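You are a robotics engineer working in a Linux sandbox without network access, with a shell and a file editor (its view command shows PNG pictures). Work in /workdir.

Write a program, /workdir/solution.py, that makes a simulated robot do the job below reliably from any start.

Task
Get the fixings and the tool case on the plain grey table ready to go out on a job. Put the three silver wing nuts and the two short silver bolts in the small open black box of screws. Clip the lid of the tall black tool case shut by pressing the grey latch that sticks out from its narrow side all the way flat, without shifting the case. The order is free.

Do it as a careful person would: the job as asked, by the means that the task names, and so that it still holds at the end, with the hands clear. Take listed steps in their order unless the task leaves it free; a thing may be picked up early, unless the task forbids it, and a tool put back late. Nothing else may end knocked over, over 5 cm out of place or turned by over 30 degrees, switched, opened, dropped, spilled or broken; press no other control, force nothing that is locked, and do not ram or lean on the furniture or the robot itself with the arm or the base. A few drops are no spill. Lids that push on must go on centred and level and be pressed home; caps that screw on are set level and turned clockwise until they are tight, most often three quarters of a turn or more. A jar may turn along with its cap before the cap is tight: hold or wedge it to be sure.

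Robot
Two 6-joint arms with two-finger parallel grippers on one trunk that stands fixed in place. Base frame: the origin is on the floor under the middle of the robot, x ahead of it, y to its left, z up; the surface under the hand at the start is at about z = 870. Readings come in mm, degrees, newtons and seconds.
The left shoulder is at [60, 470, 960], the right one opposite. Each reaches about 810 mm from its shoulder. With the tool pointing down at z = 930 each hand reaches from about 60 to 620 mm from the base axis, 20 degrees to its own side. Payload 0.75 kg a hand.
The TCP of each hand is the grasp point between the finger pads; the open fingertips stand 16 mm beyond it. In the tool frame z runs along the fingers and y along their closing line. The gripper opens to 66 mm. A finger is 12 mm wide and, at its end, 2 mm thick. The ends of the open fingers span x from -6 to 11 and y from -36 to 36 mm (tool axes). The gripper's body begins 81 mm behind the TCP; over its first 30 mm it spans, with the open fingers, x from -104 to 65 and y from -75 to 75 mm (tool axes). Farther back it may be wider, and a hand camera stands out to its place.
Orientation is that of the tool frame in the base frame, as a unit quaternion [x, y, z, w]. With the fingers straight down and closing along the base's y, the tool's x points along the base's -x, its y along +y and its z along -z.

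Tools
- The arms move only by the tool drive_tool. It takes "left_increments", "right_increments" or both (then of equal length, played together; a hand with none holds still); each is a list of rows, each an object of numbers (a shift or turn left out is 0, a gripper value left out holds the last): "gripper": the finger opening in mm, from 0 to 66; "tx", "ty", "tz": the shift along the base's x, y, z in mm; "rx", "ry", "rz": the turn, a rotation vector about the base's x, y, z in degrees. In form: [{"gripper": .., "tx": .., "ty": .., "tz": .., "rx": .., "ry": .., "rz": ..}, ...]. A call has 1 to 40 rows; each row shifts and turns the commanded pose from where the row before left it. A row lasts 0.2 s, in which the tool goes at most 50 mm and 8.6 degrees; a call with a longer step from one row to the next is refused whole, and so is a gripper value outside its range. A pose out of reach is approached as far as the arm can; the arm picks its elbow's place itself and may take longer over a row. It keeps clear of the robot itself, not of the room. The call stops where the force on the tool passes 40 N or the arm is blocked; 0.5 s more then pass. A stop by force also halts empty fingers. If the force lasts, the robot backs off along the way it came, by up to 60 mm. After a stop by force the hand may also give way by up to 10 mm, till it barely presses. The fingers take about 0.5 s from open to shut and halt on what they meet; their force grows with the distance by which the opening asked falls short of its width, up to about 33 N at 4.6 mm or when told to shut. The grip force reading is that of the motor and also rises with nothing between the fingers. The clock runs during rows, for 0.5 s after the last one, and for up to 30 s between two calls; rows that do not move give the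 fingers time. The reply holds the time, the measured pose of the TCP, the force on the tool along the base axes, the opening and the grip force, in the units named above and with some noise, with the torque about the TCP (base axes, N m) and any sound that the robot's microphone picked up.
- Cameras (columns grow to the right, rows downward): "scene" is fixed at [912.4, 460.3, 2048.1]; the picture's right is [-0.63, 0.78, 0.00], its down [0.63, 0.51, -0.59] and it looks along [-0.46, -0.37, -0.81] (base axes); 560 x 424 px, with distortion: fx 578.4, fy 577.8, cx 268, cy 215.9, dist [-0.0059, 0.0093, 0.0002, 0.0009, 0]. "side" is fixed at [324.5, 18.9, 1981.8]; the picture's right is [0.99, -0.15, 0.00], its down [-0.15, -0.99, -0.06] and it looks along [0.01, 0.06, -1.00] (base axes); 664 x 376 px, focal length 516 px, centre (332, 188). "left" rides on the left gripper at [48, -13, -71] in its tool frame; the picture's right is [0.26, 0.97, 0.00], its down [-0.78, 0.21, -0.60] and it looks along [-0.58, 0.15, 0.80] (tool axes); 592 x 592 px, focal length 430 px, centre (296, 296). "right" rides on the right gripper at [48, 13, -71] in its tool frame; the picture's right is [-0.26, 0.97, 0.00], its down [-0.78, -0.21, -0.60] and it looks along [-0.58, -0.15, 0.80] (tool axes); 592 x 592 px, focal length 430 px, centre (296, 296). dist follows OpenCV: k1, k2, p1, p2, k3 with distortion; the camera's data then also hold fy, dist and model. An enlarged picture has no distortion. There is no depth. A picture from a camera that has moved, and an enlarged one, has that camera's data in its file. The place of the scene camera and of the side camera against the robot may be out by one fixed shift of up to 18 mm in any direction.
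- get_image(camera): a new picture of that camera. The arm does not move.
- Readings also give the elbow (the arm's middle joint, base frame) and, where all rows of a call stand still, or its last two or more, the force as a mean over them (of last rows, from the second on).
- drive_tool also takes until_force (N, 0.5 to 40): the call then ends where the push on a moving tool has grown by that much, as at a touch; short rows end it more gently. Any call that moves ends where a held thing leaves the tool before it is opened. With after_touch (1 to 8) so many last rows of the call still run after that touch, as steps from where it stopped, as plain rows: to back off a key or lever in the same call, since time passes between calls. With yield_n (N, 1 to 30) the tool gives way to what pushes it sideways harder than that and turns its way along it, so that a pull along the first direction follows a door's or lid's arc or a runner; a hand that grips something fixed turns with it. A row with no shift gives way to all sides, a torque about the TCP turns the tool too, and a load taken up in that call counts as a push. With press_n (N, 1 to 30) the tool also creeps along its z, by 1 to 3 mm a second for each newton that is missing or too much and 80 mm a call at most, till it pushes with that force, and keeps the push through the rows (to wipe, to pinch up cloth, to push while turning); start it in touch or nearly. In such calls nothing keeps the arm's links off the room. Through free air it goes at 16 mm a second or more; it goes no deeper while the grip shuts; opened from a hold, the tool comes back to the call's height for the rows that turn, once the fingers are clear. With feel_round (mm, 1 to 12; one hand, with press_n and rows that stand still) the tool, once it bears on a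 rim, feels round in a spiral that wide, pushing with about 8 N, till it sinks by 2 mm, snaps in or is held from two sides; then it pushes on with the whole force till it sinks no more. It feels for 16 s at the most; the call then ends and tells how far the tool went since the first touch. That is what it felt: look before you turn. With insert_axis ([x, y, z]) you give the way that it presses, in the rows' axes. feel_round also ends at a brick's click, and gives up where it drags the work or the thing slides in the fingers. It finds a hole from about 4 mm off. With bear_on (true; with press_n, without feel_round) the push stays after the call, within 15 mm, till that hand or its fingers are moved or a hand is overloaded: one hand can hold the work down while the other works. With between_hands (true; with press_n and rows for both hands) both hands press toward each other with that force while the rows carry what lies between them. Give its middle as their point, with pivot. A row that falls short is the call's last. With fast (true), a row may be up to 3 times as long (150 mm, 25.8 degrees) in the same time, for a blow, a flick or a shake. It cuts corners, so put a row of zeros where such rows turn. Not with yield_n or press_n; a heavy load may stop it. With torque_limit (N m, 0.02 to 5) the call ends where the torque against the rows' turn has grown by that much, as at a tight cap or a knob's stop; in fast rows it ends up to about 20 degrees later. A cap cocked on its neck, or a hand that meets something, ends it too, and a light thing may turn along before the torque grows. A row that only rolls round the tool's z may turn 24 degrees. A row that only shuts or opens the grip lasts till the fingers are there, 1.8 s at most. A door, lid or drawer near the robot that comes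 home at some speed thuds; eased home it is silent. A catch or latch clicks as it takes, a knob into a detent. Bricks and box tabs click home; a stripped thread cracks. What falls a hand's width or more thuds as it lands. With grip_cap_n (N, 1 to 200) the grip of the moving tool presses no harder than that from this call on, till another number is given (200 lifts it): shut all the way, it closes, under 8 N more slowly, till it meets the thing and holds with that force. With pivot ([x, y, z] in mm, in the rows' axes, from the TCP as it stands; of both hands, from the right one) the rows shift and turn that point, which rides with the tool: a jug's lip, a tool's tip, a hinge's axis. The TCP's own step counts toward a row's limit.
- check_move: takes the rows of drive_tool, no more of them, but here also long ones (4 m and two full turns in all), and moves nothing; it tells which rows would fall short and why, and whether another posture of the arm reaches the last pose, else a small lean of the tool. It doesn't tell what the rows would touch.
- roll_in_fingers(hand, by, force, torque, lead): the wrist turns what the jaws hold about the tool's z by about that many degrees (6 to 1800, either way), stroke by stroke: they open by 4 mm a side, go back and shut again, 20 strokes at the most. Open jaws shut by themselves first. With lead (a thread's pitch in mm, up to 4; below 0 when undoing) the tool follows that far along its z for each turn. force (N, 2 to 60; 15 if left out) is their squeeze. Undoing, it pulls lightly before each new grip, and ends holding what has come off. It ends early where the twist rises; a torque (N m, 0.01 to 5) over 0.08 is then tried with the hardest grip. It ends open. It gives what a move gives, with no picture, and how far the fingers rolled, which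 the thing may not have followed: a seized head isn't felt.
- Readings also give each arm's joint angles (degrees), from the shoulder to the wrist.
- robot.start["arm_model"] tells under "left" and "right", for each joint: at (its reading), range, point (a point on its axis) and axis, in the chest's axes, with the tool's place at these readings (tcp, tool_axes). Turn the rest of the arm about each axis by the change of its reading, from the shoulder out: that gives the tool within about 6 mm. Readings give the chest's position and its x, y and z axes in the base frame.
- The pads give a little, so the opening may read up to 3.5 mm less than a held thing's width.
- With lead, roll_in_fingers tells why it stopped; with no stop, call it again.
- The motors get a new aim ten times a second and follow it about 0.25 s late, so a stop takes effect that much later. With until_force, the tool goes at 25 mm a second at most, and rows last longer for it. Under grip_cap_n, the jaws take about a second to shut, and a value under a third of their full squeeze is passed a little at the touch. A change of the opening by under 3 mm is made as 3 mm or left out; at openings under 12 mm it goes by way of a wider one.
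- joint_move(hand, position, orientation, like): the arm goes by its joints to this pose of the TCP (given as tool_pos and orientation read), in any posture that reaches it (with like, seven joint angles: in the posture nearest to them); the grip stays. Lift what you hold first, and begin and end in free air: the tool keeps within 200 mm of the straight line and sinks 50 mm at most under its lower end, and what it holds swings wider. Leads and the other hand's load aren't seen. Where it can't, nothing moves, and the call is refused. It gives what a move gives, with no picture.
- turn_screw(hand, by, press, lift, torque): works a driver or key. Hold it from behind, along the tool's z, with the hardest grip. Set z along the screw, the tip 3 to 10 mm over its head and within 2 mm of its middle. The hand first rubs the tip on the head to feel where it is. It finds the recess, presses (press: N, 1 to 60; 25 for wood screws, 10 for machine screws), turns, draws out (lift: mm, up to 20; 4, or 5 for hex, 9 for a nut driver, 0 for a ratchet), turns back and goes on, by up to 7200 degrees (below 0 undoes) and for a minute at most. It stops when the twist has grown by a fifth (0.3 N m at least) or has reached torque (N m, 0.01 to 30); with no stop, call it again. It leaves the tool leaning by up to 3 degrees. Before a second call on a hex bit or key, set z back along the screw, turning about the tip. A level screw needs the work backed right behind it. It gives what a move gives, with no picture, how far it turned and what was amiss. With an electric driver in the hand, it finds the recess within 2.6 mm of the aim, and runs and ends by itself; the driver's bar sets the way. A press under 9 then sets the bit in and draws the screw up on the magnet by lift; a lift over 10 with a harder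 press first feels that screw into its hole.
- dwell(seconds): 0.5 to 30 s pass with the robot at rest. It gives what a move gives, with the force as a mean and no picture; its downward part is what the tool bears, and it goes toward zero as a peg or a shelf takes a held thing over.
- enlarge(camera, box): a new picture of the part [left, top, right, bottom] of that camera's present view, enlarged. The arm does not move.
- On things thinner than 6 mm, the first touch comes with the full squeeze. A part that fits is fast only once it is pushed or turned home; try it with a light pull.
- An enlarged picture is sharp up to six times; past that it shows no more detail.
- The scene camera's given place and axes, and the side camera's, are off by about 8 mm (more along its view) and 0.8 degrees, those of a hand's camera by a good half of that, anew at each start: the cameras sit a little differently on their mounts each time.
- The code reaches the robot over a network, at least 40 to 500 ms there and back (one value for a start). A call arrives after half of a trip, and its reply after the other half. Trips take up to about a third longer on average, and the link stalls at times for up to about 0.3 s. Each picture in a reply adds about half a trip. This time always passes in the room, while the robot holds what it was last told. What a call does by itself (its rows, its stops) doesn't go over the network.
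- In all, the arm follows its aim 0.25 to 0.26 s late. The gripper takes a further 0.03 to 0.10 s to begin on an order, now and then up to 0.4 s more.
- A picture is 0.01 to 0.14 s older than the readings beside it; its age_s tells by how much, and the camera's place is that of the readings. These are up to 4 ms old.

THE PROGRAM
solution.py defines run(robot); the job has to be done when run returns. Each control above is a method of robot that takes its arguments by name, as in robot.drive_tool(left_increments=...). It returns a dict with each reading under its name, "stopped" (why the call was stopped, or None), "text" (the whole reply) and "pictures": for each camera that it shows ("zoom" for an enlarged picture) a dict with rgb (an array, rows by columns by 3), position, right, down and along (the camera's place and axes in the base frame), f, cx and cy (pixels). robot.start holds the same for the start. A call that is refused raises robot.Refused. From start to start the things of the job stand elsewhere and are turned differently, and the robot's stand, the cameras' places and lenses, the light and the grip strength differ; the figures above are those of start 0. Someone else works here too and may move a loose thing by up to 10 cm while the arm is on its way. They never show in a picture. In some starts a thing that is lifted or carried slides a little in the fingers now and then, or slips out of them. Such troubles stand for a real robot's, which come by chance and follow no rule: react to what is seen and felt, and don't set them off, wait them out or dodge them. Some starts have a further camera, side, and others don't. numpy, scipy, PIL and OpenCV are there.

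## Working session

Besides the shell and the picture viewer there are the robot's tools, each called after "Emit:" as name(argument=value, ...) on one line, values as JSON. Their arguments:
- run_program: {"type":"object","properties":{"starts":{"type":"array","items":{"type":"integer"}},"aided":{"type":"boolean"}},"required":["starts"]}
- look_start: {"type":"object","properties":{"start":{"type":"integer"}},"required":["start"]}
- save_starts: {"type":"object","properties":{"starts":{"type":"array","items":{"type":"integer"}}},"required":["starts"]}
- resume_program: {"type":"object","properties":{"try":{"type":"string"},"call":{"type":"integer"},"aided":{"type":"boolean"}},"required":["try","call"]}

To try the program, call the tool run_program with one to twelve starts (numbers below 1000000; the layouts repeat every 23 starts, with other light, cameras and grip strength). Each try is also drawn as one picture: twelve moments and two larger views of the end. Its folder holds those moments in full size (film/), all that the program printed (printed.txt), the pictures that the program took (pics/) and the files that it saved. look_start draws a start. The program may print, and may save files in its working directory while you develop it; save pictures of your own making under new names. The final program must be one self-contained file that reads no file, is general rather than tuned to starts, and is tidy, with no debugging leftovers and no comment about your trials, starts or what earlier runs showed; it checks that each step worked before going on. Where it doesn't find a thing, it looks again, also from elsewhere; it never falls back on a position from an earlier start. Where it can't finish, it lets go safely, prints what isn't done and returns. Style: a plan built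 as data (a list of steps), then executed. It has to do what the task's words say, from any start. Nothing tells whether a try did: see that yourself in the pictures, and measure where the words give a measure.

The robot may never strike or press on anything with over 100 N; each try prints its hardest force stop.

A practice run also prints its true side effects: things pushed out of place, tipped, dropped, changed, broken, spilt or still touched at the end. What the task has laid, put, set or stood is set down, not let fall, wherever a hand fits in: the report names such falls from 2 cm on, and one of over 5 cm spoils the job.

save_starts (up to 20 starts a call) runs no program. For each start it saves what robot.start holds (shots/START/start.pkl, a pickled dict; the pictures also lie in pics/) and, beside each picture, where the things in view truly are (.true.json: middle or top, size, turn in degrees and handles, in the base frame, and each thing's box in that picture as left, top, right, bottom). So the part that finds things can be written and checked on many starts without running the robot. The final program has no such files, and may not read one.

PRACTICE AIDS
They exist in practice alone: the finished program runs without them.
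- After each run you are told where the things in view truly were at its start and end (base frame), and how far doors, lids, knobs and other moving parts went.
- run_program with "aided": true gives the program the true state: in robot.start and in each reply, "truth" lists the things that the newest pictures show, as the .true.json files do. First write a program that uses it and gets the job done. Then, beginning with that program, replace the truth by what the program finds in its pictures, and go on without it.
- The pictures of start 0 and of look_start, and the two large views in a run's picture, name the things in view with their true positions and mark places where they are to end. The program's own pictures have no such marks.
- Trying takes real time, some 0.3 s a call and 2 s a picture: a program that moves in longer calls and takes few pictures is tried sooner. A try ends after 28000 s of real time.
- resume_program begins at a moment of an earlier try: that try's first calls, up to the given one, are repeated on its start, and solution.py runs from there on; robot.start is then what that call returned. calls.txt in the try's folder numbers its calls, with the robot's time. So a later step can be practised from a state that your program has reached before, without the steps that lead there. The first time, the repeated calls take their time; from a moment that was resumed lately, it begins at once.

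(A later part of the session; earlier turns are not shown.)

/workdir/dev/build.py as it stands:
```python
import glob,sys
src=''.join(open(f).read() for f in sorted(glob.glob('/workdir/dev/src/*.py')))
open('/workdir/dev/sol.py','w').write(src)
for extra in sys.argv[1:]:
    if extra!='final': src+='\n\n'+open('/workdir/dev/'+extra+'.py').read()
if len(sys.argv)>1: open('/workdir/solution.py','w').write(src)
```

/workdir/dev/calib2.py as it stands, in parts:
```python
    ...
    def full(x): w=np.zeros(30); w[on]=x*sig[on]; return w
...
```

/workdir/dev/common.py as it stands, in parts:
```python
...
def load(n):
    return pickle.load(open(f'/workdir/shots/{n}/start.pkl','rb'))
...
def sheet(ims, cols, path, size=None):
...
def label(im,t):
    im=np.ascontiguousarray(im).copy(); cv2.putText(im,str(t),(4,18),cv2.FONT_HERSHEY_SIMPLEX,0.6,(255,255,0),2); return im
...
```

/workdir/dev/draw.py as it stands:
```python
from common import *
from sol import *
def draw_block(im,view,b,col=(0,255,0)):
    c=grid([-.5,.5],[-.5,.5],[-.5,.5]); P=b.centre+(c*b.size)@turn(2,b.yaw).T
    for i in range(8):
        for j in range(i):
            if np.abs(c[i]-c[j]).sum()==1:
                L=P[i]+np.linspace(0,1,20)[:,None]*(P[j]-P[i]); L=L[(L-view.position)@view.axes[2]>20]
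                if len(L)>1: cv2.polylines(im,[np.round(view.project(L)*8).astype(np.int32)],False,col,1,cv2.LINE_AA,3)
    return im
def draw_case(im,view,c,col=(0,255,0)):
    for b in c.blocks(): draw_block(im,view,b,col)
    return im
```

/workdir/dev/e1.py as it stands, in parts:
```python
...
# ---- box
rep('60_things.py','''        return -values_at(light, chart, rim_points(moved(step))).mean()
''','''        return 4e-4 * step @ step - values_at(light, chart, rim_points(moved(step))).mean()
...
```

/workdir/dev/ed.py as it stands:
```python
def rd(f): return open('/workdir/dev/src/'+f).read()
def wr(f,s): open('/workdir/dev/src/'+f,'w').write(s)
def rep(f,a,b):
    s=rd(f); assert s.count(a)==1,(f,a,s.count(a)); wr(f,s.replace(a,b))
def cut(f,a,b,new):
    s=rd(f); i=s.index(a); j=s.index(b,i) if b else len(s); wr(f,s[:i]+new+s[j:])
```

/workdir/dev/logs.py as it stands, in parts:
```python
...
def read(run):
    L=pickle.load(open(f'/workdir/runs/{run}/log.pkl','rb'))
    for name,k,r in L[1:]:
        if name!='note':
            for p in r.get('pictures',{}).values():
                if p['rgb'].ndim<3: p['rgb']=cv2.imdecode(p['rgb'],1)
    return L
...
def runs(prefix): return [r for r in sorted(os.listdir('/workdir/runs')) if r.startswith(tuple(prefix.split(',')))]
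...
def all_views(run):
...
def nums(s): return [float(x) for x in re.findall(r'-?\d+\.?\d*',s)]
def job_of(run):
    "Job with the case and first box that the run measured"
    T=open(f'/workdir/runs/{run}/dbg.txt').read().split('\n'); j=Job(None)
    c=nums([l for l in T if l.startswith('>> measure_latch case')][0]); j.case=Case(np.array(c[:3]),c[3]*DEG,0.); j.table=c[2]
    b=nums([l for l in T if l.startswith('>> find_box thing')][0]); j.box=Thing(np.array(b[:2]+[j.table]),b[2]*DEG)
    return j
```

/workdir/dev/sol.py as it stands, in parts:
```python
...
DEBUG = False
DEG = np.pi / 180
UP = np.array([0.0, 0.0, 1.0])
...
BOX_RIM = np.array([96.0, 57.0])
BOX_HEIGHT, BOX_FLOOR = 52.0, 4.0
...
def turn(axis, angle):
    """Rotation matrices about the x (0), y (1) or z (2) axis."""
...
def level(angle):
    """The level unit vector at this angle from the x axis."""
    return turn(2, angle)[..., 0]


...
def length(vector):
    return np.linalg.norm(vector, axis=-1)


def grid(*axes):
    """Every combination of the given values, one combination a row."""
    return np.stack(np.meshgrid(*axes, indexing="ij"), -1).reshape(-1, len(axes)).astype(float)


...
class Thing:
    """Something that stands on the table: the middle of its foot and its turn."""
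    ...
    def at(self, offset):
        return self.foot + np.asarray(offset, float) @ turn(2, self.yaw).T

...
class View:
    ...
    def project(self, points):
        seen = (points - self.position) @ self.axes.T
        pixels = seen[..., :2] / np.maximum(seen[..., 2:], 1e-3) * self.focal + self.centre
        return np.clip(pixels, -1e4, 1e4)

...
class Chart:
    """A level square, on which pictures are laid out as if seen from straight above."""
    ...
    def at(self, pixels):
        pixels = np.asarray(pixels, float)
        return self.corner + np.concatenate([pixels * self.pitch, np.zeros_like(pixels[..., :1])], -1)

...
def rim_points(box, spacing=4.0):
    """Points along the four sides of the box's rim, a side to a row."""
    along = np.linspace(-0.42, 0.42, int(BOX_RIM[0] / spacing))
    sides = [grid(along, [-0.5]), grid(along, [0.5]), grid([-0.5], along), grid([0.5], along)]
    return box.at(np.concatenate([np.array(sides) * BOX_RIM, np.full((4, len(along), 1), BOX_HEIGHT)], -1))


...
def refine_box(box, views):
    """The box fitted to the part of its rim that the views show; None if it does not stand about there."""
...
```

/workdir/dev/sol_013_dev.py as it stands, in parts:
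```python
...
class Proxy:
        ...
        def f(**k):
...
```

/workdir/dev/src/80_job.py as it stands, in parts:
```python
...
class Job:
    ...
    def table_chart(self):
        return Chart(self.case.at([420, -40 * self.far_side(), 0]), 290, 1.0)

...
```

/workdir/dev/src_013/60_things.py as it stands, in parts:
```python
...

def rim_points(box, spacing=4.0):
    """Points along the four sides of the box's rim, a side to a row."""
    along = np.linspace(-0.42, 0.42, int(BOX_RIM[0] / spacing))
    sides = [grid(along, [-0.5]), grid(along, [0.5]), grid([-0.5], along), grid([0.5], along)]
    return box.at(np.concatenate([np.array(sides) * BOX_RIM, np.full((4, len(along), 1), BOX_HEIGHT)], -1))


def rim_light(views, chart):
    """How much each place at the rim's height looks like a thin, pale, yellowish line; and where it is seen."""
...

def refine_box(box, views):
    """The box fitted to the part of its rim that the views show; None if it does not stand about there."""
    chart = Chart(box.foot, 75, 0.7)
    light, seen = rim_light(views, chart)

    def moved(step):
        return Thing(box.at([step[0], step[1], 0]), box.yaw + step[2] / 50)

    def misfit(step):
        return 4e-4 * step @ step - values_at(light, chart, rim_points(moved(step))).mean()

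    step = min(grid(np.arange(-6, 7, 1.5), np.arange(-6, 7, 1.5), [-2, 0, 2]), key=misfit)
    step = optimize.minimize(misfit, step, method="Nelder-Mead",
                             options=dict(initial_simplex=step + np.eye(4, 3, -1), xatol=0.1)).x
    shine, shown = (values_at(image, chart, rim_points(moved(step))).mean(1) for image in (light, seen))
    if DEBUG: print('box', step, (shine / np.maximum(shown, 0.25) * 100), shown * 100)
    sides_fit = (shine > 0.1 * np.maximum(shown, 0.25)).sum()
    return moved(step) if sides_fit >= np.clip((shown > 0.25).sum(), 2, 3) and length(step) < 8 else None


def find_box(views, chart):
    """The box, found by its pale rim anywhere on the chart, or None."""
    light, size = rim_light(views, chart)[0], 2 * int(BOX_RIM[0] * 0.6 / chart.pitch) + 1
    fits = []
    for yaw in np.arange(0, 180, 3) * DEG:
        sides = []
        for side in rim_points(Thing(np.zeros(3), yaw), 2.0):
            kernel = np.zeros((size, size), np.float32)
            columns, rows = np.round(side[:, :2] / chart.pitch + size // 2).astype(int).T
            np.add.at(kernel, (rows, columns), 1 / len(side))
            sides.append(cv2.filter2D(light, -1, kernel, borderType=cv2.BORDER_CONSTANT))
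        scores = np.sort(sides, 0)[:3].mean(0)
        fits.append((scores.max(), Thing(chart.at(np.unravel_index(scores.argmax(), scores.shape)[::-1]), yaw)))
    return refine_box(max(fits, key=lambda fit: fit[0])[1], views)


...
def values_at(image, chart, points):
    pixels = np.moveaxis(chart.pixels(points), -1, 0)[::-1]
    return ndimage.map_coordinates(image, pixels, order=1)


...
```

```bash
cd /workdir/dev; python3 build.py; python3 - <<'E'
from logs import *
import common
sol.DEBUG=True
run='013_start5'
h,V=all_views(run); j=job_of(run)
ims=[]
T=open(f'/workdir/runs/{run}/dbg.txt').read().split('\n')
calls=[int(a.split()[0]) for a,b in zip(T,T[1:]) if 'get_image' in a and b.startswith('>> refine_box')]
print(calls)
for n in [c for c in calls if c<161][-8:]:
    v=V[n]; print(n, short:=sol.refine_box(j.box,[v]))
    im=v.rgb.copy()
    for p in v.project(sol.rim_points(j.box).reshape(-1,3)): cv2.circle(im,tuple(int(x) for x in p),1,(255,0,0),-1)
    ims.append(common.label(im,n))
common.sheet(ims,4,'/workdir/view/a.png',(450,450))
E
```

```text
[53, 60, 63, 71, 82, 90, 101, 109, 120, 128, 140, 147, 150, 157, 160, 167, 189, 200, 207, 210, 217, 220, 227, 249, 260, 267, 270, 277, 280, 287, 308, 320, 327, 330, 337, 340, 347, 368, 379, 386, 389, 396, 399, 406, 428, 439, 446, 449, 456, 459, 466, 487, 498, 505, 508, 516, 522, 538]
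box [-1.1 -0.   0.1] [34.  36.7  0.  42.2] [ 52.9  81.    0.  100. ]
109 Thing(foot=array([450.6, 236.2, 870.7]), yaw=np.float64(2.9824434579145063))
box [-0.4  0.8  0.4] [49.9 19.  21.1 15.6] [ 98.9  14.1  68.5 100. ]
120 Thing(foot=array([449.8, 235.5, 870.7]), yaw=np.float64(2.9900167498910912))
box [-0.5  0.9  0.4] [54.2 16.2 31.3 28.5] [100.   44.6  82.3 100. ]
128 Thing(foot=array([449.8, 235.3, 870.7]), yaw=np.float64(2.9897933955244373))
box [0.9 0.6 0.5] [41.1  7.5 66.8  0. ] [66.1 61.  26.4  0. ]
140 None
box [-2.  -0.5  0.2] [46.4 61.  39.7 59.2] [100. 100. 100. 100.]
147 Thing(foot=array([451.5, 236.4, 870.7]), yaw=np.float64(2.9851848538077763))
box [-3.7  0.1  0.1] [28.7 35.4  0.  21.5] [58.8 67.8  0.  19. ]
150 Thing(foot=array([453.2, 235.6, 870.7]), yaw=np.float64(2.9825888084644427))
box [-1.8 -0.6  0.2] [42.5 61.  38.5 57.7] [100. 100. 100. 100.]
157 Thing(foot=array([451.4, 236.6, 870.7]), yaw=np.float64(2.9848803176921033))
box [-1.5  0.1 -0.1] [27.9 33.4  0.  38. ] [60.8 65.6  0.  16.8]
160 Thing(foot=array([450.9, 235.9, 870.7]), yaw=np.float64(2.978532214838341))
```

View /workdir/view/a.png

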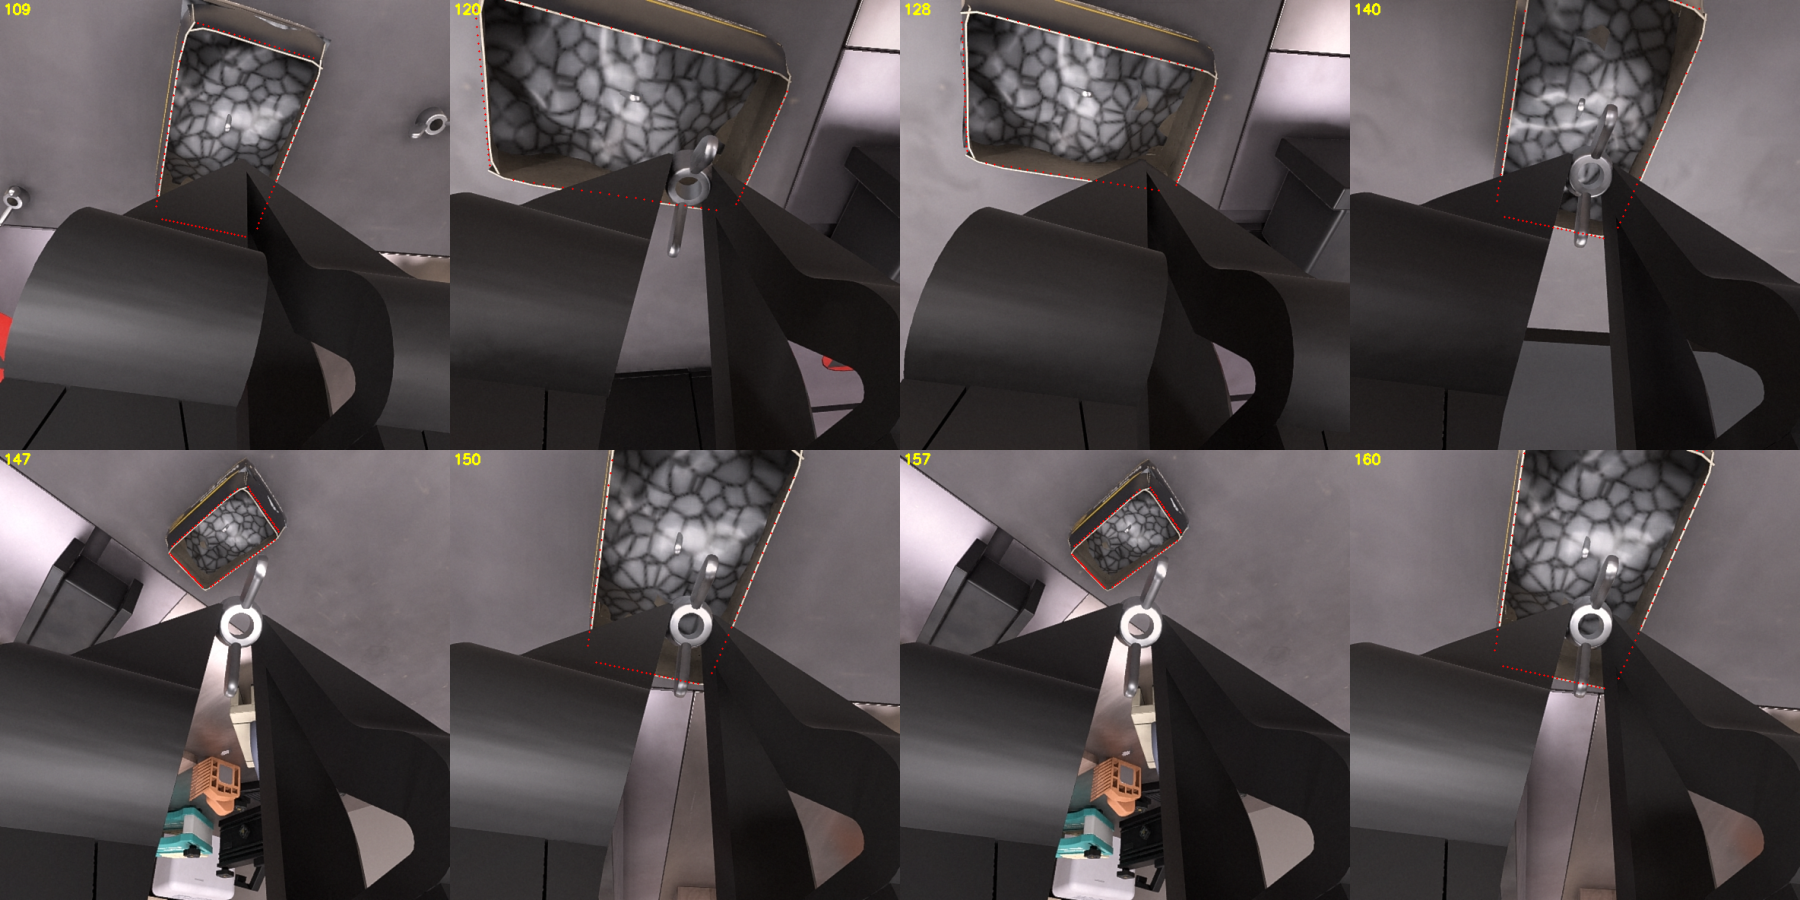

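```bash
cd /workdir/dev; python3 - <<'E'
from ed import *
cut('60_things.py','def refine_box(','def find_box(','''def refine_box(box, views):
    """The box fitted to the part of its rim that the views show; None if it does not stand about there."""
    chart = Chart(box.foot, 75, 0.7)
    light, seen = rim_light(views, chart)
    shown = values_at(seen, chart, rim_points(box)) > 0.9

    def moved(step):
        return Thing(box.at([step[0], step[1], 0]), box.yaw + step[2] / 50)

    def shine(step):
        return values_at(light, chart, rim_points(moved(step))) * shown

    def misfit(step):
        return 4e-4 * step @ step - shine(step).mean()

    step = min(grid(np.arange(-6, 7, 1.5), np.arange(-6, 7, 1.5), [-2, 0, 2]), key=misfit)
    step = optimize.minimize(misfit, step, method="Nelder-Mead",
                             options=dict(initial_simplex=step + np.eye(4, 3, -1), xatol=0.1)).x
    sides = (shine(step).sum(1) / np.maximum(shown.sum(1), 1))[shown.mean(1) > 0.25]
    if DEBUG: print('box', step, sides * 100, shown.mean(1) * 100)
    return moved(step) if (sides > 0.1).sum() >= max(len(sides) - 1, 2) and length(step) < 8 else None


''')
E
python3 build.py; cat > t_box.py <<'E'
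from logs import *
import sys
rng=np.random.default_rng(0)
tot=bad=fa=fn=0; steps=[]
for run in runs(sys.argv[1]):
    h,V=all_views(run); j=job_of(run)
    T=open(f'/workdir/runs/{run}/dbg.txt').read().split('\n')
    box=j.box; k=0
    for a,b,c in zip(T,T[1:],T[2:]):
        if b.startswith('>> find_box thing'): x=nums(b); box=Thing(np.array(x[:2]+[j.table]),x[2]*DEG)
        if 'get_image' in a and b.startswith('>> refine_box') and not c.startswith('>> find_box'):
            k+=1
            if k>14: break
            n=int(a.split()[0]); r=sol.refine_box(box,[V[n]]); tot+=1
            if r is None:
                bad+=1; sol.DEBUG=True; print(run,n,b); sol.refine_box(box,[V[n]]); sol.DEBUG=False
            else: steps.append((r.foot-box.foot)@turn(2,box.yaw))
            for _ in range(2):
                d=rng.uniform(20,100)*level(rng.uniform(0,6.3)); f=sol.refine_box(Thing(box.foot+d,box.yaw),[V[n]]); fn+=1
                if f: fa+=1; print('  false',run,n,d@turn(2,box.yaw))
print(tot,'rejected',bad,'false accept',fa,'/',fn); print(np.percentile(np.abs(steps),[50,90,99,100],axis=0))
E
time python3 t_box.py 013
```

```text
  false 013_start1 93 [-19.1  39.6   0. ]
  false 013_start1 128 [22.   3.3  0. ]
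  false 013_start1 128 [-70.4 -21.8   0. ]
  false 013_start1 155 [-22.1 -21.4   0. ]
  false 013_start10 60 [-25.6  -7.7   0. ]
  false 013_start10 71 [ 30.4 -35.7   0. ]
  false 013_start10 81 [  3.3 -38.3   0. ]
  false 013_start10 92 [ 44.3 -27.9   0. ]
  false 013_start10 92 [-7.4 26.2  0. ]
  false 013_start10 100 [-33.   28.9   0. ]
  false 013_start10 120 [-27.  -48.2   0. ]
  false 013_start11 101 [ -5.7 -28.6   0. ]
  false 013_start11 169 [31.1 -7.2  0. ]
  false 013_start11 255 [-40.5  -8.3   0. ]
  false 013_start11 255 [ 49.4 -25.1   0. ]
  false 013_start11 263 [ -3.5 -23.    0. ]
  false 013_start11 344 [-80.6  -0.4   0. ]
  false 013_start13 52 [-27.4  38.9   0. ]
  false 013_start13 60 [22.2 34.2  0. ]
  false 013_start13 80 [-20.8  37.7   0. ]
  false 013_start13 100 [-64.   -4.7   0. ]
  false 013_start13 111 [ -1.3 -23.4   0. ]
  false 013_start13 119 [-4.2 20.4  0. ]
  false 013_start13 131 [-23.8 -11.3   0. ]
  false 013_start14 129 [67.4 58.   0. ]
  false 013_start14 151 [-27.8  22.2   0. ]
  false 013_start14 181 [43. 15.  0.]
  false 013_start17 80 [-58.6 -12.7   0. ]
  false 013_start17 91 [-24.9  -2.4   0. ]
  false 013_start17 116 [ 16.2 -20.1   0. ]
013_start17 180 >> refine_box thing [399.9  89.3] y76.3
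box [0.2 2.3 0. ] [29.1  8.7] [75.  66.7  8.3  0. ]
  false 013_start17 189 [-29.2 -20.6   0. ]
  false 013_start17 200 [  0.7 -34.6   0. ]
  false 013_start17 218 [38.1 33.2  0. ]
  false 013_start2 113 [77.3 32.2  0. ]
  false 013_start2 124 [ 60.2 -19.6   0. ]
  false 013_start2 143 [-30.   -8.2   0. ]
  false 013_start2 216 [-48.   24.6   0. ]
  false 013_start2 259 [-22.1  -7.1   0. ]
  false 013_start4 53 [-65.4   3.5   0. ]
  false 013_start4 83 [-34.7  -6.3   0. ]
  false 013_start4 104 [-18.2  28.7   0. ]
  false 013_start4 116 [49.  -1.8  0. ]
  false 013_start4 124 [-31.5 -10.    0. ]
  false 013_start4 147 [-15.1  14.5   0. ]
  false 013_start5 63 [-51.1  -6.4   0. ]
  false 013_start5 71 [ 16.4 -26.2   0. ]
  false 013_start5 109 [ 49.4 -26.8   0. ]
  false 013_start5 128 [ 19.3 -18.4   0. ]
  false 013_start5 128 [ 58.9 -17.9   0. ]
013_start5 140 >> refine_box None
box [0.6 0.2 0.7] [42.5  7.8] [62.5 62.5  4.2  0. ]
  false 013_start5 150 [51.3 -2.3  0. ]
013_start5 200 >> refine_box None
box [0.6 0.4 1.3] [44.3  6.6] [62.5 58.3 25.   0. ]
  false 013_start5 210 [ 47.8 -25.2   0. ]
  false 013_start6 89 [-33.4   5.3   0. ]
  false 013_start6 179 [-58.7  30.5   0. ]
  false 013_start6 187 [-28.7  -2.3   0. ]
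  false 013_start6 187 [-53.1  -0.7   0. ]
  false 013_start6 198 [-65.8  43.    0. ]
  false 013_start6 207 [26.2 50.6  0. ]
  false 013_start6 207 [-33.2 -19.2   0. ]
  false 013_start6 227 [-38.6  44.5   0. ]
  false 013_start8 53 [-13.8 -38.2   0. ]
  false 013_start8 61 [ 62.2 -40.5   0. ]
  false 013_start8 99 [-37.4  47.5   0. ]
  false 013_start8 99 [-28.2 -24.5   0. ]
  false 013_start8 110 [-9.9 23.4  0. ]
  false 013_start8 129 [36.3 32.7  0. ]
  false 013_start9 141 [-45.9 -28.9   0. ]
  false 013_start9 214 [ 2.9 20.8  0. ]
  false 013_start9 214 [ -6.9 -33.9   0. ]
  false 013_start9 233 [-16.8 -36.2   0. ]
  false 013_start9 253 [-18.6  39.5   0. ]
  false 013_start9 253 [  1.5 -31.4   0. ]
135 rejected 3 false accept 71 / 270
[[0.7 1.1 0. ]
 [1.8 2.9 0. ]
 [3.5 6.7 0. ]
 [6.  7.2 0. ]]
real	0m30.264s
user	0m27.490s
sys	0m1.980s
```

```bash
cd /workdir/dev; cat > boxdata.py <<'E'
from logs import *
D=[]
for run in runs('011,012,013'):
    h,V=all_views(run); j=job_of(run)
    T=open(f'/workdir/runs/{run}/dbg.txt').read().split('\n')
    box=j.box; k=0
    for a,b,c in zip(T,T[1:],T[2:]):
        if b.startswith('>> find_box thing'): x=nums(b); box=Thing(np.array(x[:2]+[j.table]),x[2]*DEG)
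        if 'get_image' in a and b.startswith('>> refine_box') and not c.startswith('>> find_box'):
            k+=1
            if k>12: break
            n=int(a.split()[0]); D.append((run,n,box,V[n]))
pickle.dump(D,open('/tmp/box.pkl','wb')); print(len(D))
E
python3 boxdata.py; cat > t_box2.py <<'E'
from logs import *
import sys
D=pickle.load(open('/tmp/box.pkl','rb'))
def rp(box,grow=0.):
    along = np.linspace(-0.42, 0.42, 32)
    sides = np.array([grid(along, [-0.5]), grid(along, [0.5]), grid([-0.5], along), grid([0.5], along)])
    return box.at(np.concatenate([sides * (BOX_RIM+2*grow), np.full((4, len(along), 1), BOX_HEIGHT)], -1))
def fit(box,views,mode,w):
    chart = Chart(box.foot, 75, 0.7)
    light, seen = rim_light(views, chart)
    shown = values_at(seen, chart, rp(box)) > 0.9
    moved=lambda step: Thing(box.at([step[0], step[1], 0]), box.yaw + step[2] / 50)
    def shine(step,g=0): return values_at(light, chart, rp(moved(step),g)) * shown
    misfit=lambda step: 4e-4 * step @ step - shine(step).mean()
    step = min(grid(np.arange(-6, 7, 1.5), np.arange(-6, 7, 1.5), [-2, 0, 2]), key=misfit)
    step = optimize.minimize(misfit, step, method="Nelder-Mead",options=dict(initial_simplex=step + np.eye(4, 3, -1), xatol=0.1)).x
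    P=np.array([shine(step,g).sum(1)/np.maximum(shown.sum(1),1) for g in np.arange(-7,7.1,1)])
    M=np.array([[np.median(r[s]) if s.any() else 0 for r,s in zip(shine(step,g),shown)] for g in np.arange(-7,7.1,1)])
    return step,P,M,shown.mean(1)
rng=np.random.default_rng(0); R=[]
for run,n,box,v in D:
    R.append((run,n,0*UP,)+fit(box,[v],0,0))
    for _ in range(2):
        d=rng.uniform(20,100)*level(rng.uniform(0,6.3)); R.append((run,n,d@turn(2,box.yaw))+fit(Thing(box.foot+d,box.yaw),[v],0,0))
pickle.dump(R,open('/tmp/boxfit.pkl','wb'))
E
time python3 t_box2.py
```

```text
200
real	0m33.514s
user	0m31.468s
sys	0m0.942s
```

```bash
cd /workdir/dev; python3 - <<'E'
import pickle,numpy as np
np.set_printoptions(precision=2,suppress=True,linewidth=200)
R=pickle.load(open('/tmp/boxfit.pkl','rb'))
true=np.array([not r[2].any() for r in R])
def ev(name,f):
    for need in ('2nd','n-1'):
        S=[]
        for run,n,d,step,P,M,sh in R:
            c=np.sort(f(P,M)[sh>0.25])[::-1]; k=2 if need=='2nd' else max(2,len(c)-1)
            S.append(c[k-1] if len(c)>=k and np.linalg.norm(step)<9 else -1)
        S=np.array(S)
        print('%-14s'%name,need,'true pct1,3,10,50',np.percentile(S[true],[1,3,10,50]),'false 90,95,98,100',np.percentile(S[~true],[90,95,98,100]), 'FA@3%%rej %.3f'%(S[~true]>np.percentile(S[true],3)).mean(),'FA@10%% %.3f'%(S[~true]>np.percentile(S[true],10)).mean())
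ev('plain',lambda P,M:P[7])
ev('median',lambda P,M:M[7])
ev('max±2',lambda P,M:P[5:10].max(0))
ev('medmax±2',lambda P,M:M[5:10].max(0))
for g in (2,3,4):
    ev('flankmean%d'%g,lambda P,M:(P[5:10]-(P[5-g:10-g]+P[5+g:10+g])/2).max(0))
    ev('flankmax%d'%g,lambda P,M:(P[5:10]-np.maximum(P[5-g:10-g],P[5+g:10+g])).max(0))
    ev('Mflankmax%d'%g,lambda P,M:(M[5:10]-np.maximum(M[5-g:10-g],M[5+g:10+g])).max(0))
E
```

```text
plain          2nd true pct1,3,10,50 [0.12 0.17 0.22 0.35] false 90,95,98,100 [0.36 0.41 0.46 0.55] FA@3%rej 0.300 FA@10% 0.268
plain          n-1 true pct1,3,10,50 [0.1  0.16 0.19 0.32] false 90,95,98,100 [0.34 0.39 0.44 0.51] FA@3%rej 0.280 FA@10% 0.253
median         2nd true pct1,3,10,50 [0.06 0.17 0.21 0.33] false 90,95,98,100 [0.37 0.43 0.48 0.59] FA@3%rej 0.263 FA@10% 0.247
median         n-1 true pct1,3,10,50 [0.06 0.16 0.19 0.31] false 90,95,98,100 [0.35 0.42 0.47 0.57] FA@3%rej 0.237 FA@10% 0.228
max±2          2nd true pct1,3,10,50 [0.12 0.17 0.22 0.36] false 90,95,98,100 [0.36 0.42 0.46 0.55] FA@3%rej 0.305 FA@10% 0.275
max±2          n-1 true pct1,3,10,50 [0.1  0.16 0.19 0.33] false 90,95,98,100 [0.34 0.39 0.44 0.52] FA@3%rej 0.290 FA@10% 0.255
medmax±2       2nd true pct1,3,10,50 [0.08 0.18 0.22 0.35] false 90,95,98,100 [0.39 0.45 0.49 0.59] FA@3%rej 0.280 FA@10% 0.258
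medmax±2       n-1 true pct1,3,10,50 [0.08 0.16 0.2  0.32] false 90,95,98,100 [0.37 0.44 0.48 0.57] FA@3%rej 0.250 FA@10% 0.237
flankmean2     2nd true pct1,3,10,50 [0.06 0.12 0.17 0.23] false 90,95,98,100 [0.07 0.1  0.15 0.3 ] FA@3%rej 0.043 FA@10% 0.018
flankmean2     n-1 true pct1,3,10,50 [0.05 0.11 0.15 0.23] false 90,95,98,100 [0.07 0.09 0.13 0.3 ] FA@3%rej 0.040 FA@10% 0.018
flankmax2      2nd true pct1,3,10,50 [-0.    0.05  0.08  0.18] false 90,95,98,100 [0.05 0.07 0.12 0.19] FA@3%rej 0.110 FA@10% 0.035
flankmax2      n-1 true pct1,3,10,50 [-0.    0.04  0.08  0.17] false 90,95,98,100 [0.05 0.07 0.12 0.19] FA@3%rej 0.140 FA@10% 0.035
Mflankmax2     2nd true pct1,3,10,50 [0.03 0.06 0.1  0.2 ] false 90,95,98,100 [0.07 0.11 0.17 0.29] FA@3%rej 0.142 FA@10% 0.070
Mflankmax2     n-1 true pct1,3,10,50 [0.02 0.05 0.09 0.18] false 90,95,98,100 [0.07 0.1  0.15 0.29] FA@3%rej 0.165 FA@10% 0.060
flankmean3     2nd true pct1,3,10,50 [0.09 0.12 0.18 0.28] false 90,95,98,100 [0.11 0.15 0.19 0.37] FA@3%rej 0.092 FA@10% 0.028
flankmean3     n-1 true pct1,3,10,50 [0.09 0.11 0.17 0.27] false 90,95,98,100 [0.1  0.15 0.18 0.37] FA@3%rej 0.077 FA@10% 0.028
flankmax3      2nd true pct1,3,10,50 [-0.01  0.01  0.06  0.19] false 90,95,98,100 [0.08 0.1  0.14 0.22] FA@3%rej 0.383 FA@10% 0.155
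flankmax3      n-1 true pct1,3,10,50 [-0.01  0.01  0.06  0.18] false 90,95,98,100 [0.08 0.1  0.13 0.21] FA@3%rej 0.355 FA@10% 0.145
Mflankmax3     2nd true pct1,3,10,50 [-0.02  0.03  0.07  0.22] false 90,95,98,100 [0.11 0.14 0.19 0.27] FA@3%rej 0.287 FA@10% 0.175
Mflankmax3     n-1 true pct1,3,10,50 [-0.02  0.03  0.06  0.2 ] false 90,95,98,100 [0.1  0.14 0.18 0.27] FA@3%rej 0.263 FA@10% 0.185
flankmean4     2nd true pct1,3,10,50 [0.09 0.12 0.16 0.27] false 90,95,98,100 [0.13 0.16 0.22 0.36] FA@3%rej 0.130 FA@10% 0.043
flankmean4     n-1 true pct1,3,10,50 [0.09 0.11 0.16 0.26] false 90,95,98,100 [0.13 0.15 0.19 0.36] FA@3%rej 0.135 FA@10% 0.043
flankmax4      2nd true pct1,3,10,50 [-0.06 -0.03  0.03  0.18] false 90,95,98,100 [0.1  0.12 0.17 0.24] FA@3%rej 0.693 FA@10% 0.333
flankmax4      n-1 true pct1,3,10,50 [-0.06 -0.03  0.02  0.16] false 90,95,98,100 [0.09 0.11 0.14 0.21] FA@3%rej 0.693 FA@10% 0.305
Mflankmax4     2nd true pct1,3,10,50 [-0.05 -0.03  0.03  0.19] false 90,95,98,100 [0.13 0.16 0.18 0.3 ] FA@3%rej 0.690 FA@10% 0.278
Mflankmax4     n-1 true pct1,3,10,50 [-0.05 -0.03  0.03  0.17] false 90,95,98,100 [0.12 0.15 0.18 0.28] FA@3%rej 0.690 FA@10% 0.268
```

```bash
cd /workdir/dev; python3 - <<'E'
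from ed import *
rep('60_things.py','def rim_points(box, spacing=4.0):','def rim_points(box, spacing=3.0, outset=0.0):')
rep('60_things.py','''    sides = [grid(along, [-0.5]), grid(along, [0.5]), grid([-0.5], along), grid([0.5], along)]
    return box.at(np.concatenate([np.array(sides) * BOX_RIM, np.full((4, len(along), 1), BOX_HEIGHT)], -1))''','''    sides = np.array([grid(along, [-0.5]), grid(along, [0.5]), grid([-0.5], along), grid([0.5], along)])
    return box.at(np.concatenate([sides * (BOX_RIM + 2 * outset), np.full((4, len(along), 1), BOX_HEIGHT)], -1))''')
rep('60_things.py','''    def shine(step):
        return values_at(light, chart, rim_points(moved(step))) * shown''','''    def shine(step, outset=0.0):
        return values_at(light, chart, rim_points(moved(step), outset=outset)) * shown''')
cut('60_things.py','    sides = (shine(step)','def find_box(','''    across = np.array([shine(step, outset).sum(1) for outset in range(-4, 5)]) / np.maximum(shown.sum(1), 1)
    ridges = (across[2:-2] - (across[:-4] + across[4:]) / 2).max(0)[shown.mean(1) > 0.25]
    if DEBUG: print('box', step, ridges * 100, shown.mean(1) * 100)
    return moved(step) if (ridges > 0.1).sum() >= max(len(ridges) - 1, 2) and length(step) < 9 else None


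''')
E
python3 build.py; cat > t_box3.py <<'E'
from logs import *
import sys
for run in runs(sys.argv[1]):
    h,V=all_views(run); j=job_of(run); N=sorted(V)
    sol.DEBUG=True; print(run,end=' ')
    b=find_box([V[n] for n in N[:10]],j.table_chart())
    if b is None: print('   NONE')
    T=open(f'/workdir/runs/{run}/dbg.txt').read().split('\n'); imgs=[]; k=0
    for a in T[60:]:
        if 'get_image' in a: imgs.append(int(a.split()[0]))
        if a.startswith('>>') and not a.startswith('>> find_box') and len(imgs)>=3 and a.startswith('>> refine_box') and k<2:
            k+=1; print('     ',len(imgs),end=' '); b=find_box([V[n] for n in imgs],j.table_chart())
            if b is None: print('   NONE')
        if a.startswith('>>'): imgs=[]
E
python3 t_box3.py 011,012,013; python3 t_box.py 013
```

```text
< truncated: earlier output is in /tmp/bash_jobs.1000/43bf02a6914d/stdout >
 [ 0.   0.6 -0.1] [16.4 23.4 29.  27.5] [100. 100. 100. 100.]
      8 box [-0.2  0.6 -0.1] [18.  26.1 26.  23.2] [100. 100. 100. 100.]
012_start15 box [-0.7  0.5  0.4] [23.1 14.   2.6  6.6] [100. 100. 100. 100.]
   NONE
      8 box [-0.5  0.2 -0. ] [25.  15.  16.5 11.1] [100. 100. 100. 100.]
      8 box [0.1 0.1 0.1] [21.6 17.8 15.4 12.8] [100. 100. 100. 100.]
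012_start16 box [-0.4 -0.4  0.1] [13.7 11.6 15.2 15.6] [100. 100. 100. 100.]
      8 box [-0.4 -0.3  0.6] [14.9 11.2 17.4 18.6] [100. 100. 100. 100.]
      8 box [ 0.5 -0.1  0.7] [18.8 15.6 16.  19.3] [100. 100. 100. 100.]
012_start18 box [ 0.1 -0.3  0.2] [24.9 25.8 19.5 25.3] [100. 100. 100. 100.]
      8 box [-0.6 -0.4  0.9] [20.5 21.1 18.7 24.9] [100. 100. 100. 100.]
012_start20 box [-0.3 -0.  -0.8] [24.5 25.  16.1 15.3] [100. 100. 100. 100.]
      3 box [0.  0.1 1.3] [28.3 31.8 10.8  6.4] [100. 100. 100. 100.]
      8 box [-0.   0.2 -1.1] [24.3 23.4 15.  22.1] [100. 100. 100. 100.]
012_start21 box [-0.7 -0.1 -0. ] [16.1 14.6 12.  29.5] [100. 100. 100. 100.]
      8 box [-0.3  0.  -0.5] [12.8 11.9  8.3 33. ] [100. 100. 100. 100.]
      8 box [-0.7 -0.3 -1.1] [13.4 12.   8.7 30.1] [100. 100. 100. 100.]
012_start22 box [ 0.1 -0.2 -0.7] [29.  26.4 23.3 23.7] [100. 100. 100. 100.]
      3 box [ 0.4  0.4 -0.8] [36.4 28.9 18.1 18.2] [100. 100. 100. 100.]
      3 box [ 0.3 -0.2 -0.4] [31.2 26.3 20.7 22. ] [100. 100. 100. 100.]
012_start7 box [ 0.   0.1 -1. ] [32.3 28.  20.9 20.4] [100. 100. 100. 100.]
      3 box [ 0.3 -0.2 -1.1] [27.  23.1 23.8 19.4] [100. 100. 100. 100.]
      8 box [-0.1 -0.1 -0.1] [29.1 32.4 24.1 27.7] [100. 100. 100. 100.]
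013_start1 box [-0.3  0.1  0.6] [29.2 30.9 26.2 25.2] [100. 100. 100. 100.]
      8 box [-0.3 -0.   0.4] [27.1 31.2 27.9 34.8] [100. 100. 100. 100.]
      8 box [-0.4  0.1  0.4] [27.  29.2 26.7 37.5] [100. 100. 100. 100.]
013_start10 box [-0.  -0.3 -1.1] [29.2 31.6 28.5 27. ] [100. 100. 100. 100.]
      8 box [-0.4 -0.4 -1. ] [27.7 31.9 33.5 19.6] [100. 100. 100. 100.]
013_start11 box [-0.3 -0.5 -0.2] [ 7.3  7.9 20.5 15.3] [100. 100. 100. 100.]
   NONE
      8 box [-0.4 -0.4 -1.5] [14.9 12.6 22.  12.2] [100. 100. 100. 100.]
      8 box [-0.5 -0.1  0.6] [16.  14.6 20.3 15.1] [100. 100. 100. 100.]
013_start13 box [0.5 0.  0.1] [31.  31.2 29.3 27.1] [100. 100. 100. 100.]
      8 box [ 0.5 -0.   0.2] [28.8 31.3 29.8 37. ] [100. 100. 100. 100.]
013_start14 box [-0.5  0.1  0.4] [27.9 24.3  9.5 14.6] [100. 100. 100. 100.]
      8 box [-0.4  0.2  0.3] [33.8 27.4  9.3 19.8] [100. 100. 100. 100.]
      8 box [-0.3  0.2  0.2] [28.3 25.  11.  22.2] [100. 100. 100. 100.]
013_start17 box [-0.9 -0.5  1.1] [21.3 19.1 17.1 22.2] [100. 100. 100. 100.]
      3 box [ 0.  -0.2 -1.3] [ 9.9 19.6 10.7 15.3] [100. 100. 100. 100.]
      8 box [ 0.2 -0.1 -1.2] [26.1 20.8 15.2 18.1] [100. 100. 100. 100.]
013_start2 box [-0.4  0.1 -0.5] [21.2 22.4 11.7 11.1] [100. 100. 100. 100.]
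      8 box [ 0.2 -0.2 -1.1] [20.6 18.7 13.8 27.3] [100. 100. 100. 100.]
      8 box [ 0.1 -0.  -0.9] [23.5 23.1 13.8 27.6] [100. 100. 100. 100.]
013_start4 box [0.1 0.2 1.1] [18.7 16.2 25.2 36.2] [100. 100. 100. 100.]
      8 box [0.3 0.1 0.9] [26.7 16.1 23.6 32.8] [100. 100. 100. 100.]
013_start5 box [ 0.  -0.2 -0.3] [27.7 21.8 34.1 30.8] [100. 100. 100. 100.]
      3 box [ 0.2  0.5 -0.1] [25.4 20.8 15.3 19.3] [100. 100. 100. 100.]
      3 box [-0.6  0.5  0.1] [25.9 21.8 21.4 20.7] [100. 100. 100. 100.]
013_start6 box [-0.9 -0.  -1.2] [27.3 30.2 15.1 33.4] [100. 100. 100. 100.]
      8 box [-0.2 -0.2 -1.1] [25.6 31.4 31.3 36.3] [100. 100. 100. 100.]
      8 box [-0.3 -0.3 -1.1] [25.7 32.2 31.  35.2] [100. 100. 100. 100.]
013_start8 box [-0.6  0.3  1. ] [36.1 16.5 28.4 35.7] [100. 100. 100. 100.]
      8 box [ 0.1  0.5 -1.5] [33.   9.7 28.3 35.1] [100. 100. 100. 100.]
013_start9 box [-0.7  0.2 -0.9] [17.9 16.6 17.7 27.5] [100. 100. 100. 100.]
      8 box [-0.7  0.4 -0.9] [23.4 23.3 20.5 30.4] [100. 100. 100. 100.]
      8 box [ 0.3  0.4 -0.8] [23.2 24.9 22.4 28.8] [100. 100. 100. 100.]
Still running in the background as job /tmp/bash_jobs.1000/43bf02a6914d (pid 5799).
```

```bash
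sleep 45; tail -22 /tmp/bash_jobs.1000/43bf02a6914d/stdout; cat /tmp/bash_jobs.1000/43bf02a6914d/rc; cat /workdir/dev/t_cal.py; uptime; free -m
```

```text
      8 box [-0.7  0.4 -0.9] [23.4 23.3 20.5 30.4] [100. 100. 100. 100.]
      8 box [ 0.3  0.4 -0.8] [23.2 24.9 22.4 28.8] [100. 100. 100. 100.]
013_start11 101 >> refine_box thing [455.6  58.2] y3.8
box [-1.4 -2.1 -0.9] [32.   1.2  3.9 21.9] [81.2 46.9 75.  96.9]
  false 013_start11 255 [-40.5  -8.3   0. ]
  false 013_start13 111 [ -1.3 -23.4   0. ]
013_start17 71 >> refine_box thing [399.7  90.7] y76.2
box [ 0.9  0.8 -0.2] [27.4 10. ] [65.6 56.2  0.   0. ]
013_start17 152 >> refine_box thing [404.   89.7] y75.0
box [-3.4  2.5  0.4] [18.3  1.4  3.1] [100.    0.   71.9  81.2]
013_start17 180 >> refine_box thing [399.9  89.3] y76.3
box [ 0.2  2.2 -0.1] [28.   9.8] [75.  65.6  6.2  0. ]
  false 013_start4 83 [-34.7  -6.3   0. ]
  false 013_start5 150 [51.3 -2.3  0. ]
  false 013_start6 89 [-33.4   5.3   0. ]
  false 013_start6 187 [-53.1  -0.7   0. ]
  false 013_start9 214 [ 2.9 20.8  0. ]
135 rejected 4 false accept 7 / 270
[[0.6 1.  0. ]
 [1.6 2.8 0. ]
 [3.4 6.7 0. ]
 [6.1 7.2 0. ]]
0
from logs import *
from fake import true_case, true_parts
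import time,sys
from calib1 import holes
np.set_printoptions(precision=1,suppress=True,linewidth=200); sol.DEBUG=True
def nuts(V,n):
    out=[]
    for p in true_parts(n):
        if not p.upright_nut: continue
        X=p.foot+[0,0,10]; obs=[]
        for v in V:
            if v.sample(v.free,X[None])[0]<1: continue
            hh=holes(dict(rgb=v.rgb,position=v.position,right=v.axes[0],down=v.axes[1],along=v.axes[2],f=v.focal[0],cx=v.centre[0],cy=v.centre[1]),X[None])
            if hh: obs.append((v,hh[0][1]))
        if len(obs)>1:
            s=optimize.least_squares(lambda x:np.ravel([v.project(x)-u for v,u in obs]),X,loss='soft_l1'); out.append(np.r_[s.x-X,len(obs),np.abs(s.fun).mean()])
    return np.array(out)
if __name__=='__main__':
  for run in sorted(os.listdir('../runs')):
    if not run.startswith(sys.argv[1]): continue
    h,V=hand_views(run); t0=time.time(); c=true_case(number(run)); print(run,end=' ')
    try: calibrate(h,V,Chart(c.at([330,-120,0]),420,0.8))
    except Trouble as e: print(e); continue
    print('   off',h.offsets/DEG,h.mount_error[:3]/DEG,h.mount_error[3:],'%.1fs'%(time.time()-t0),*nuts(V,number(run)))
 14:32:26 up  4:24,  0 users,  load average: 0.44, 0.84, 0.72
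               total        used        free      shared  buff/cache   available
Mem:            3984         340        3105          13         765        3643
Swap:              0           0           0
```

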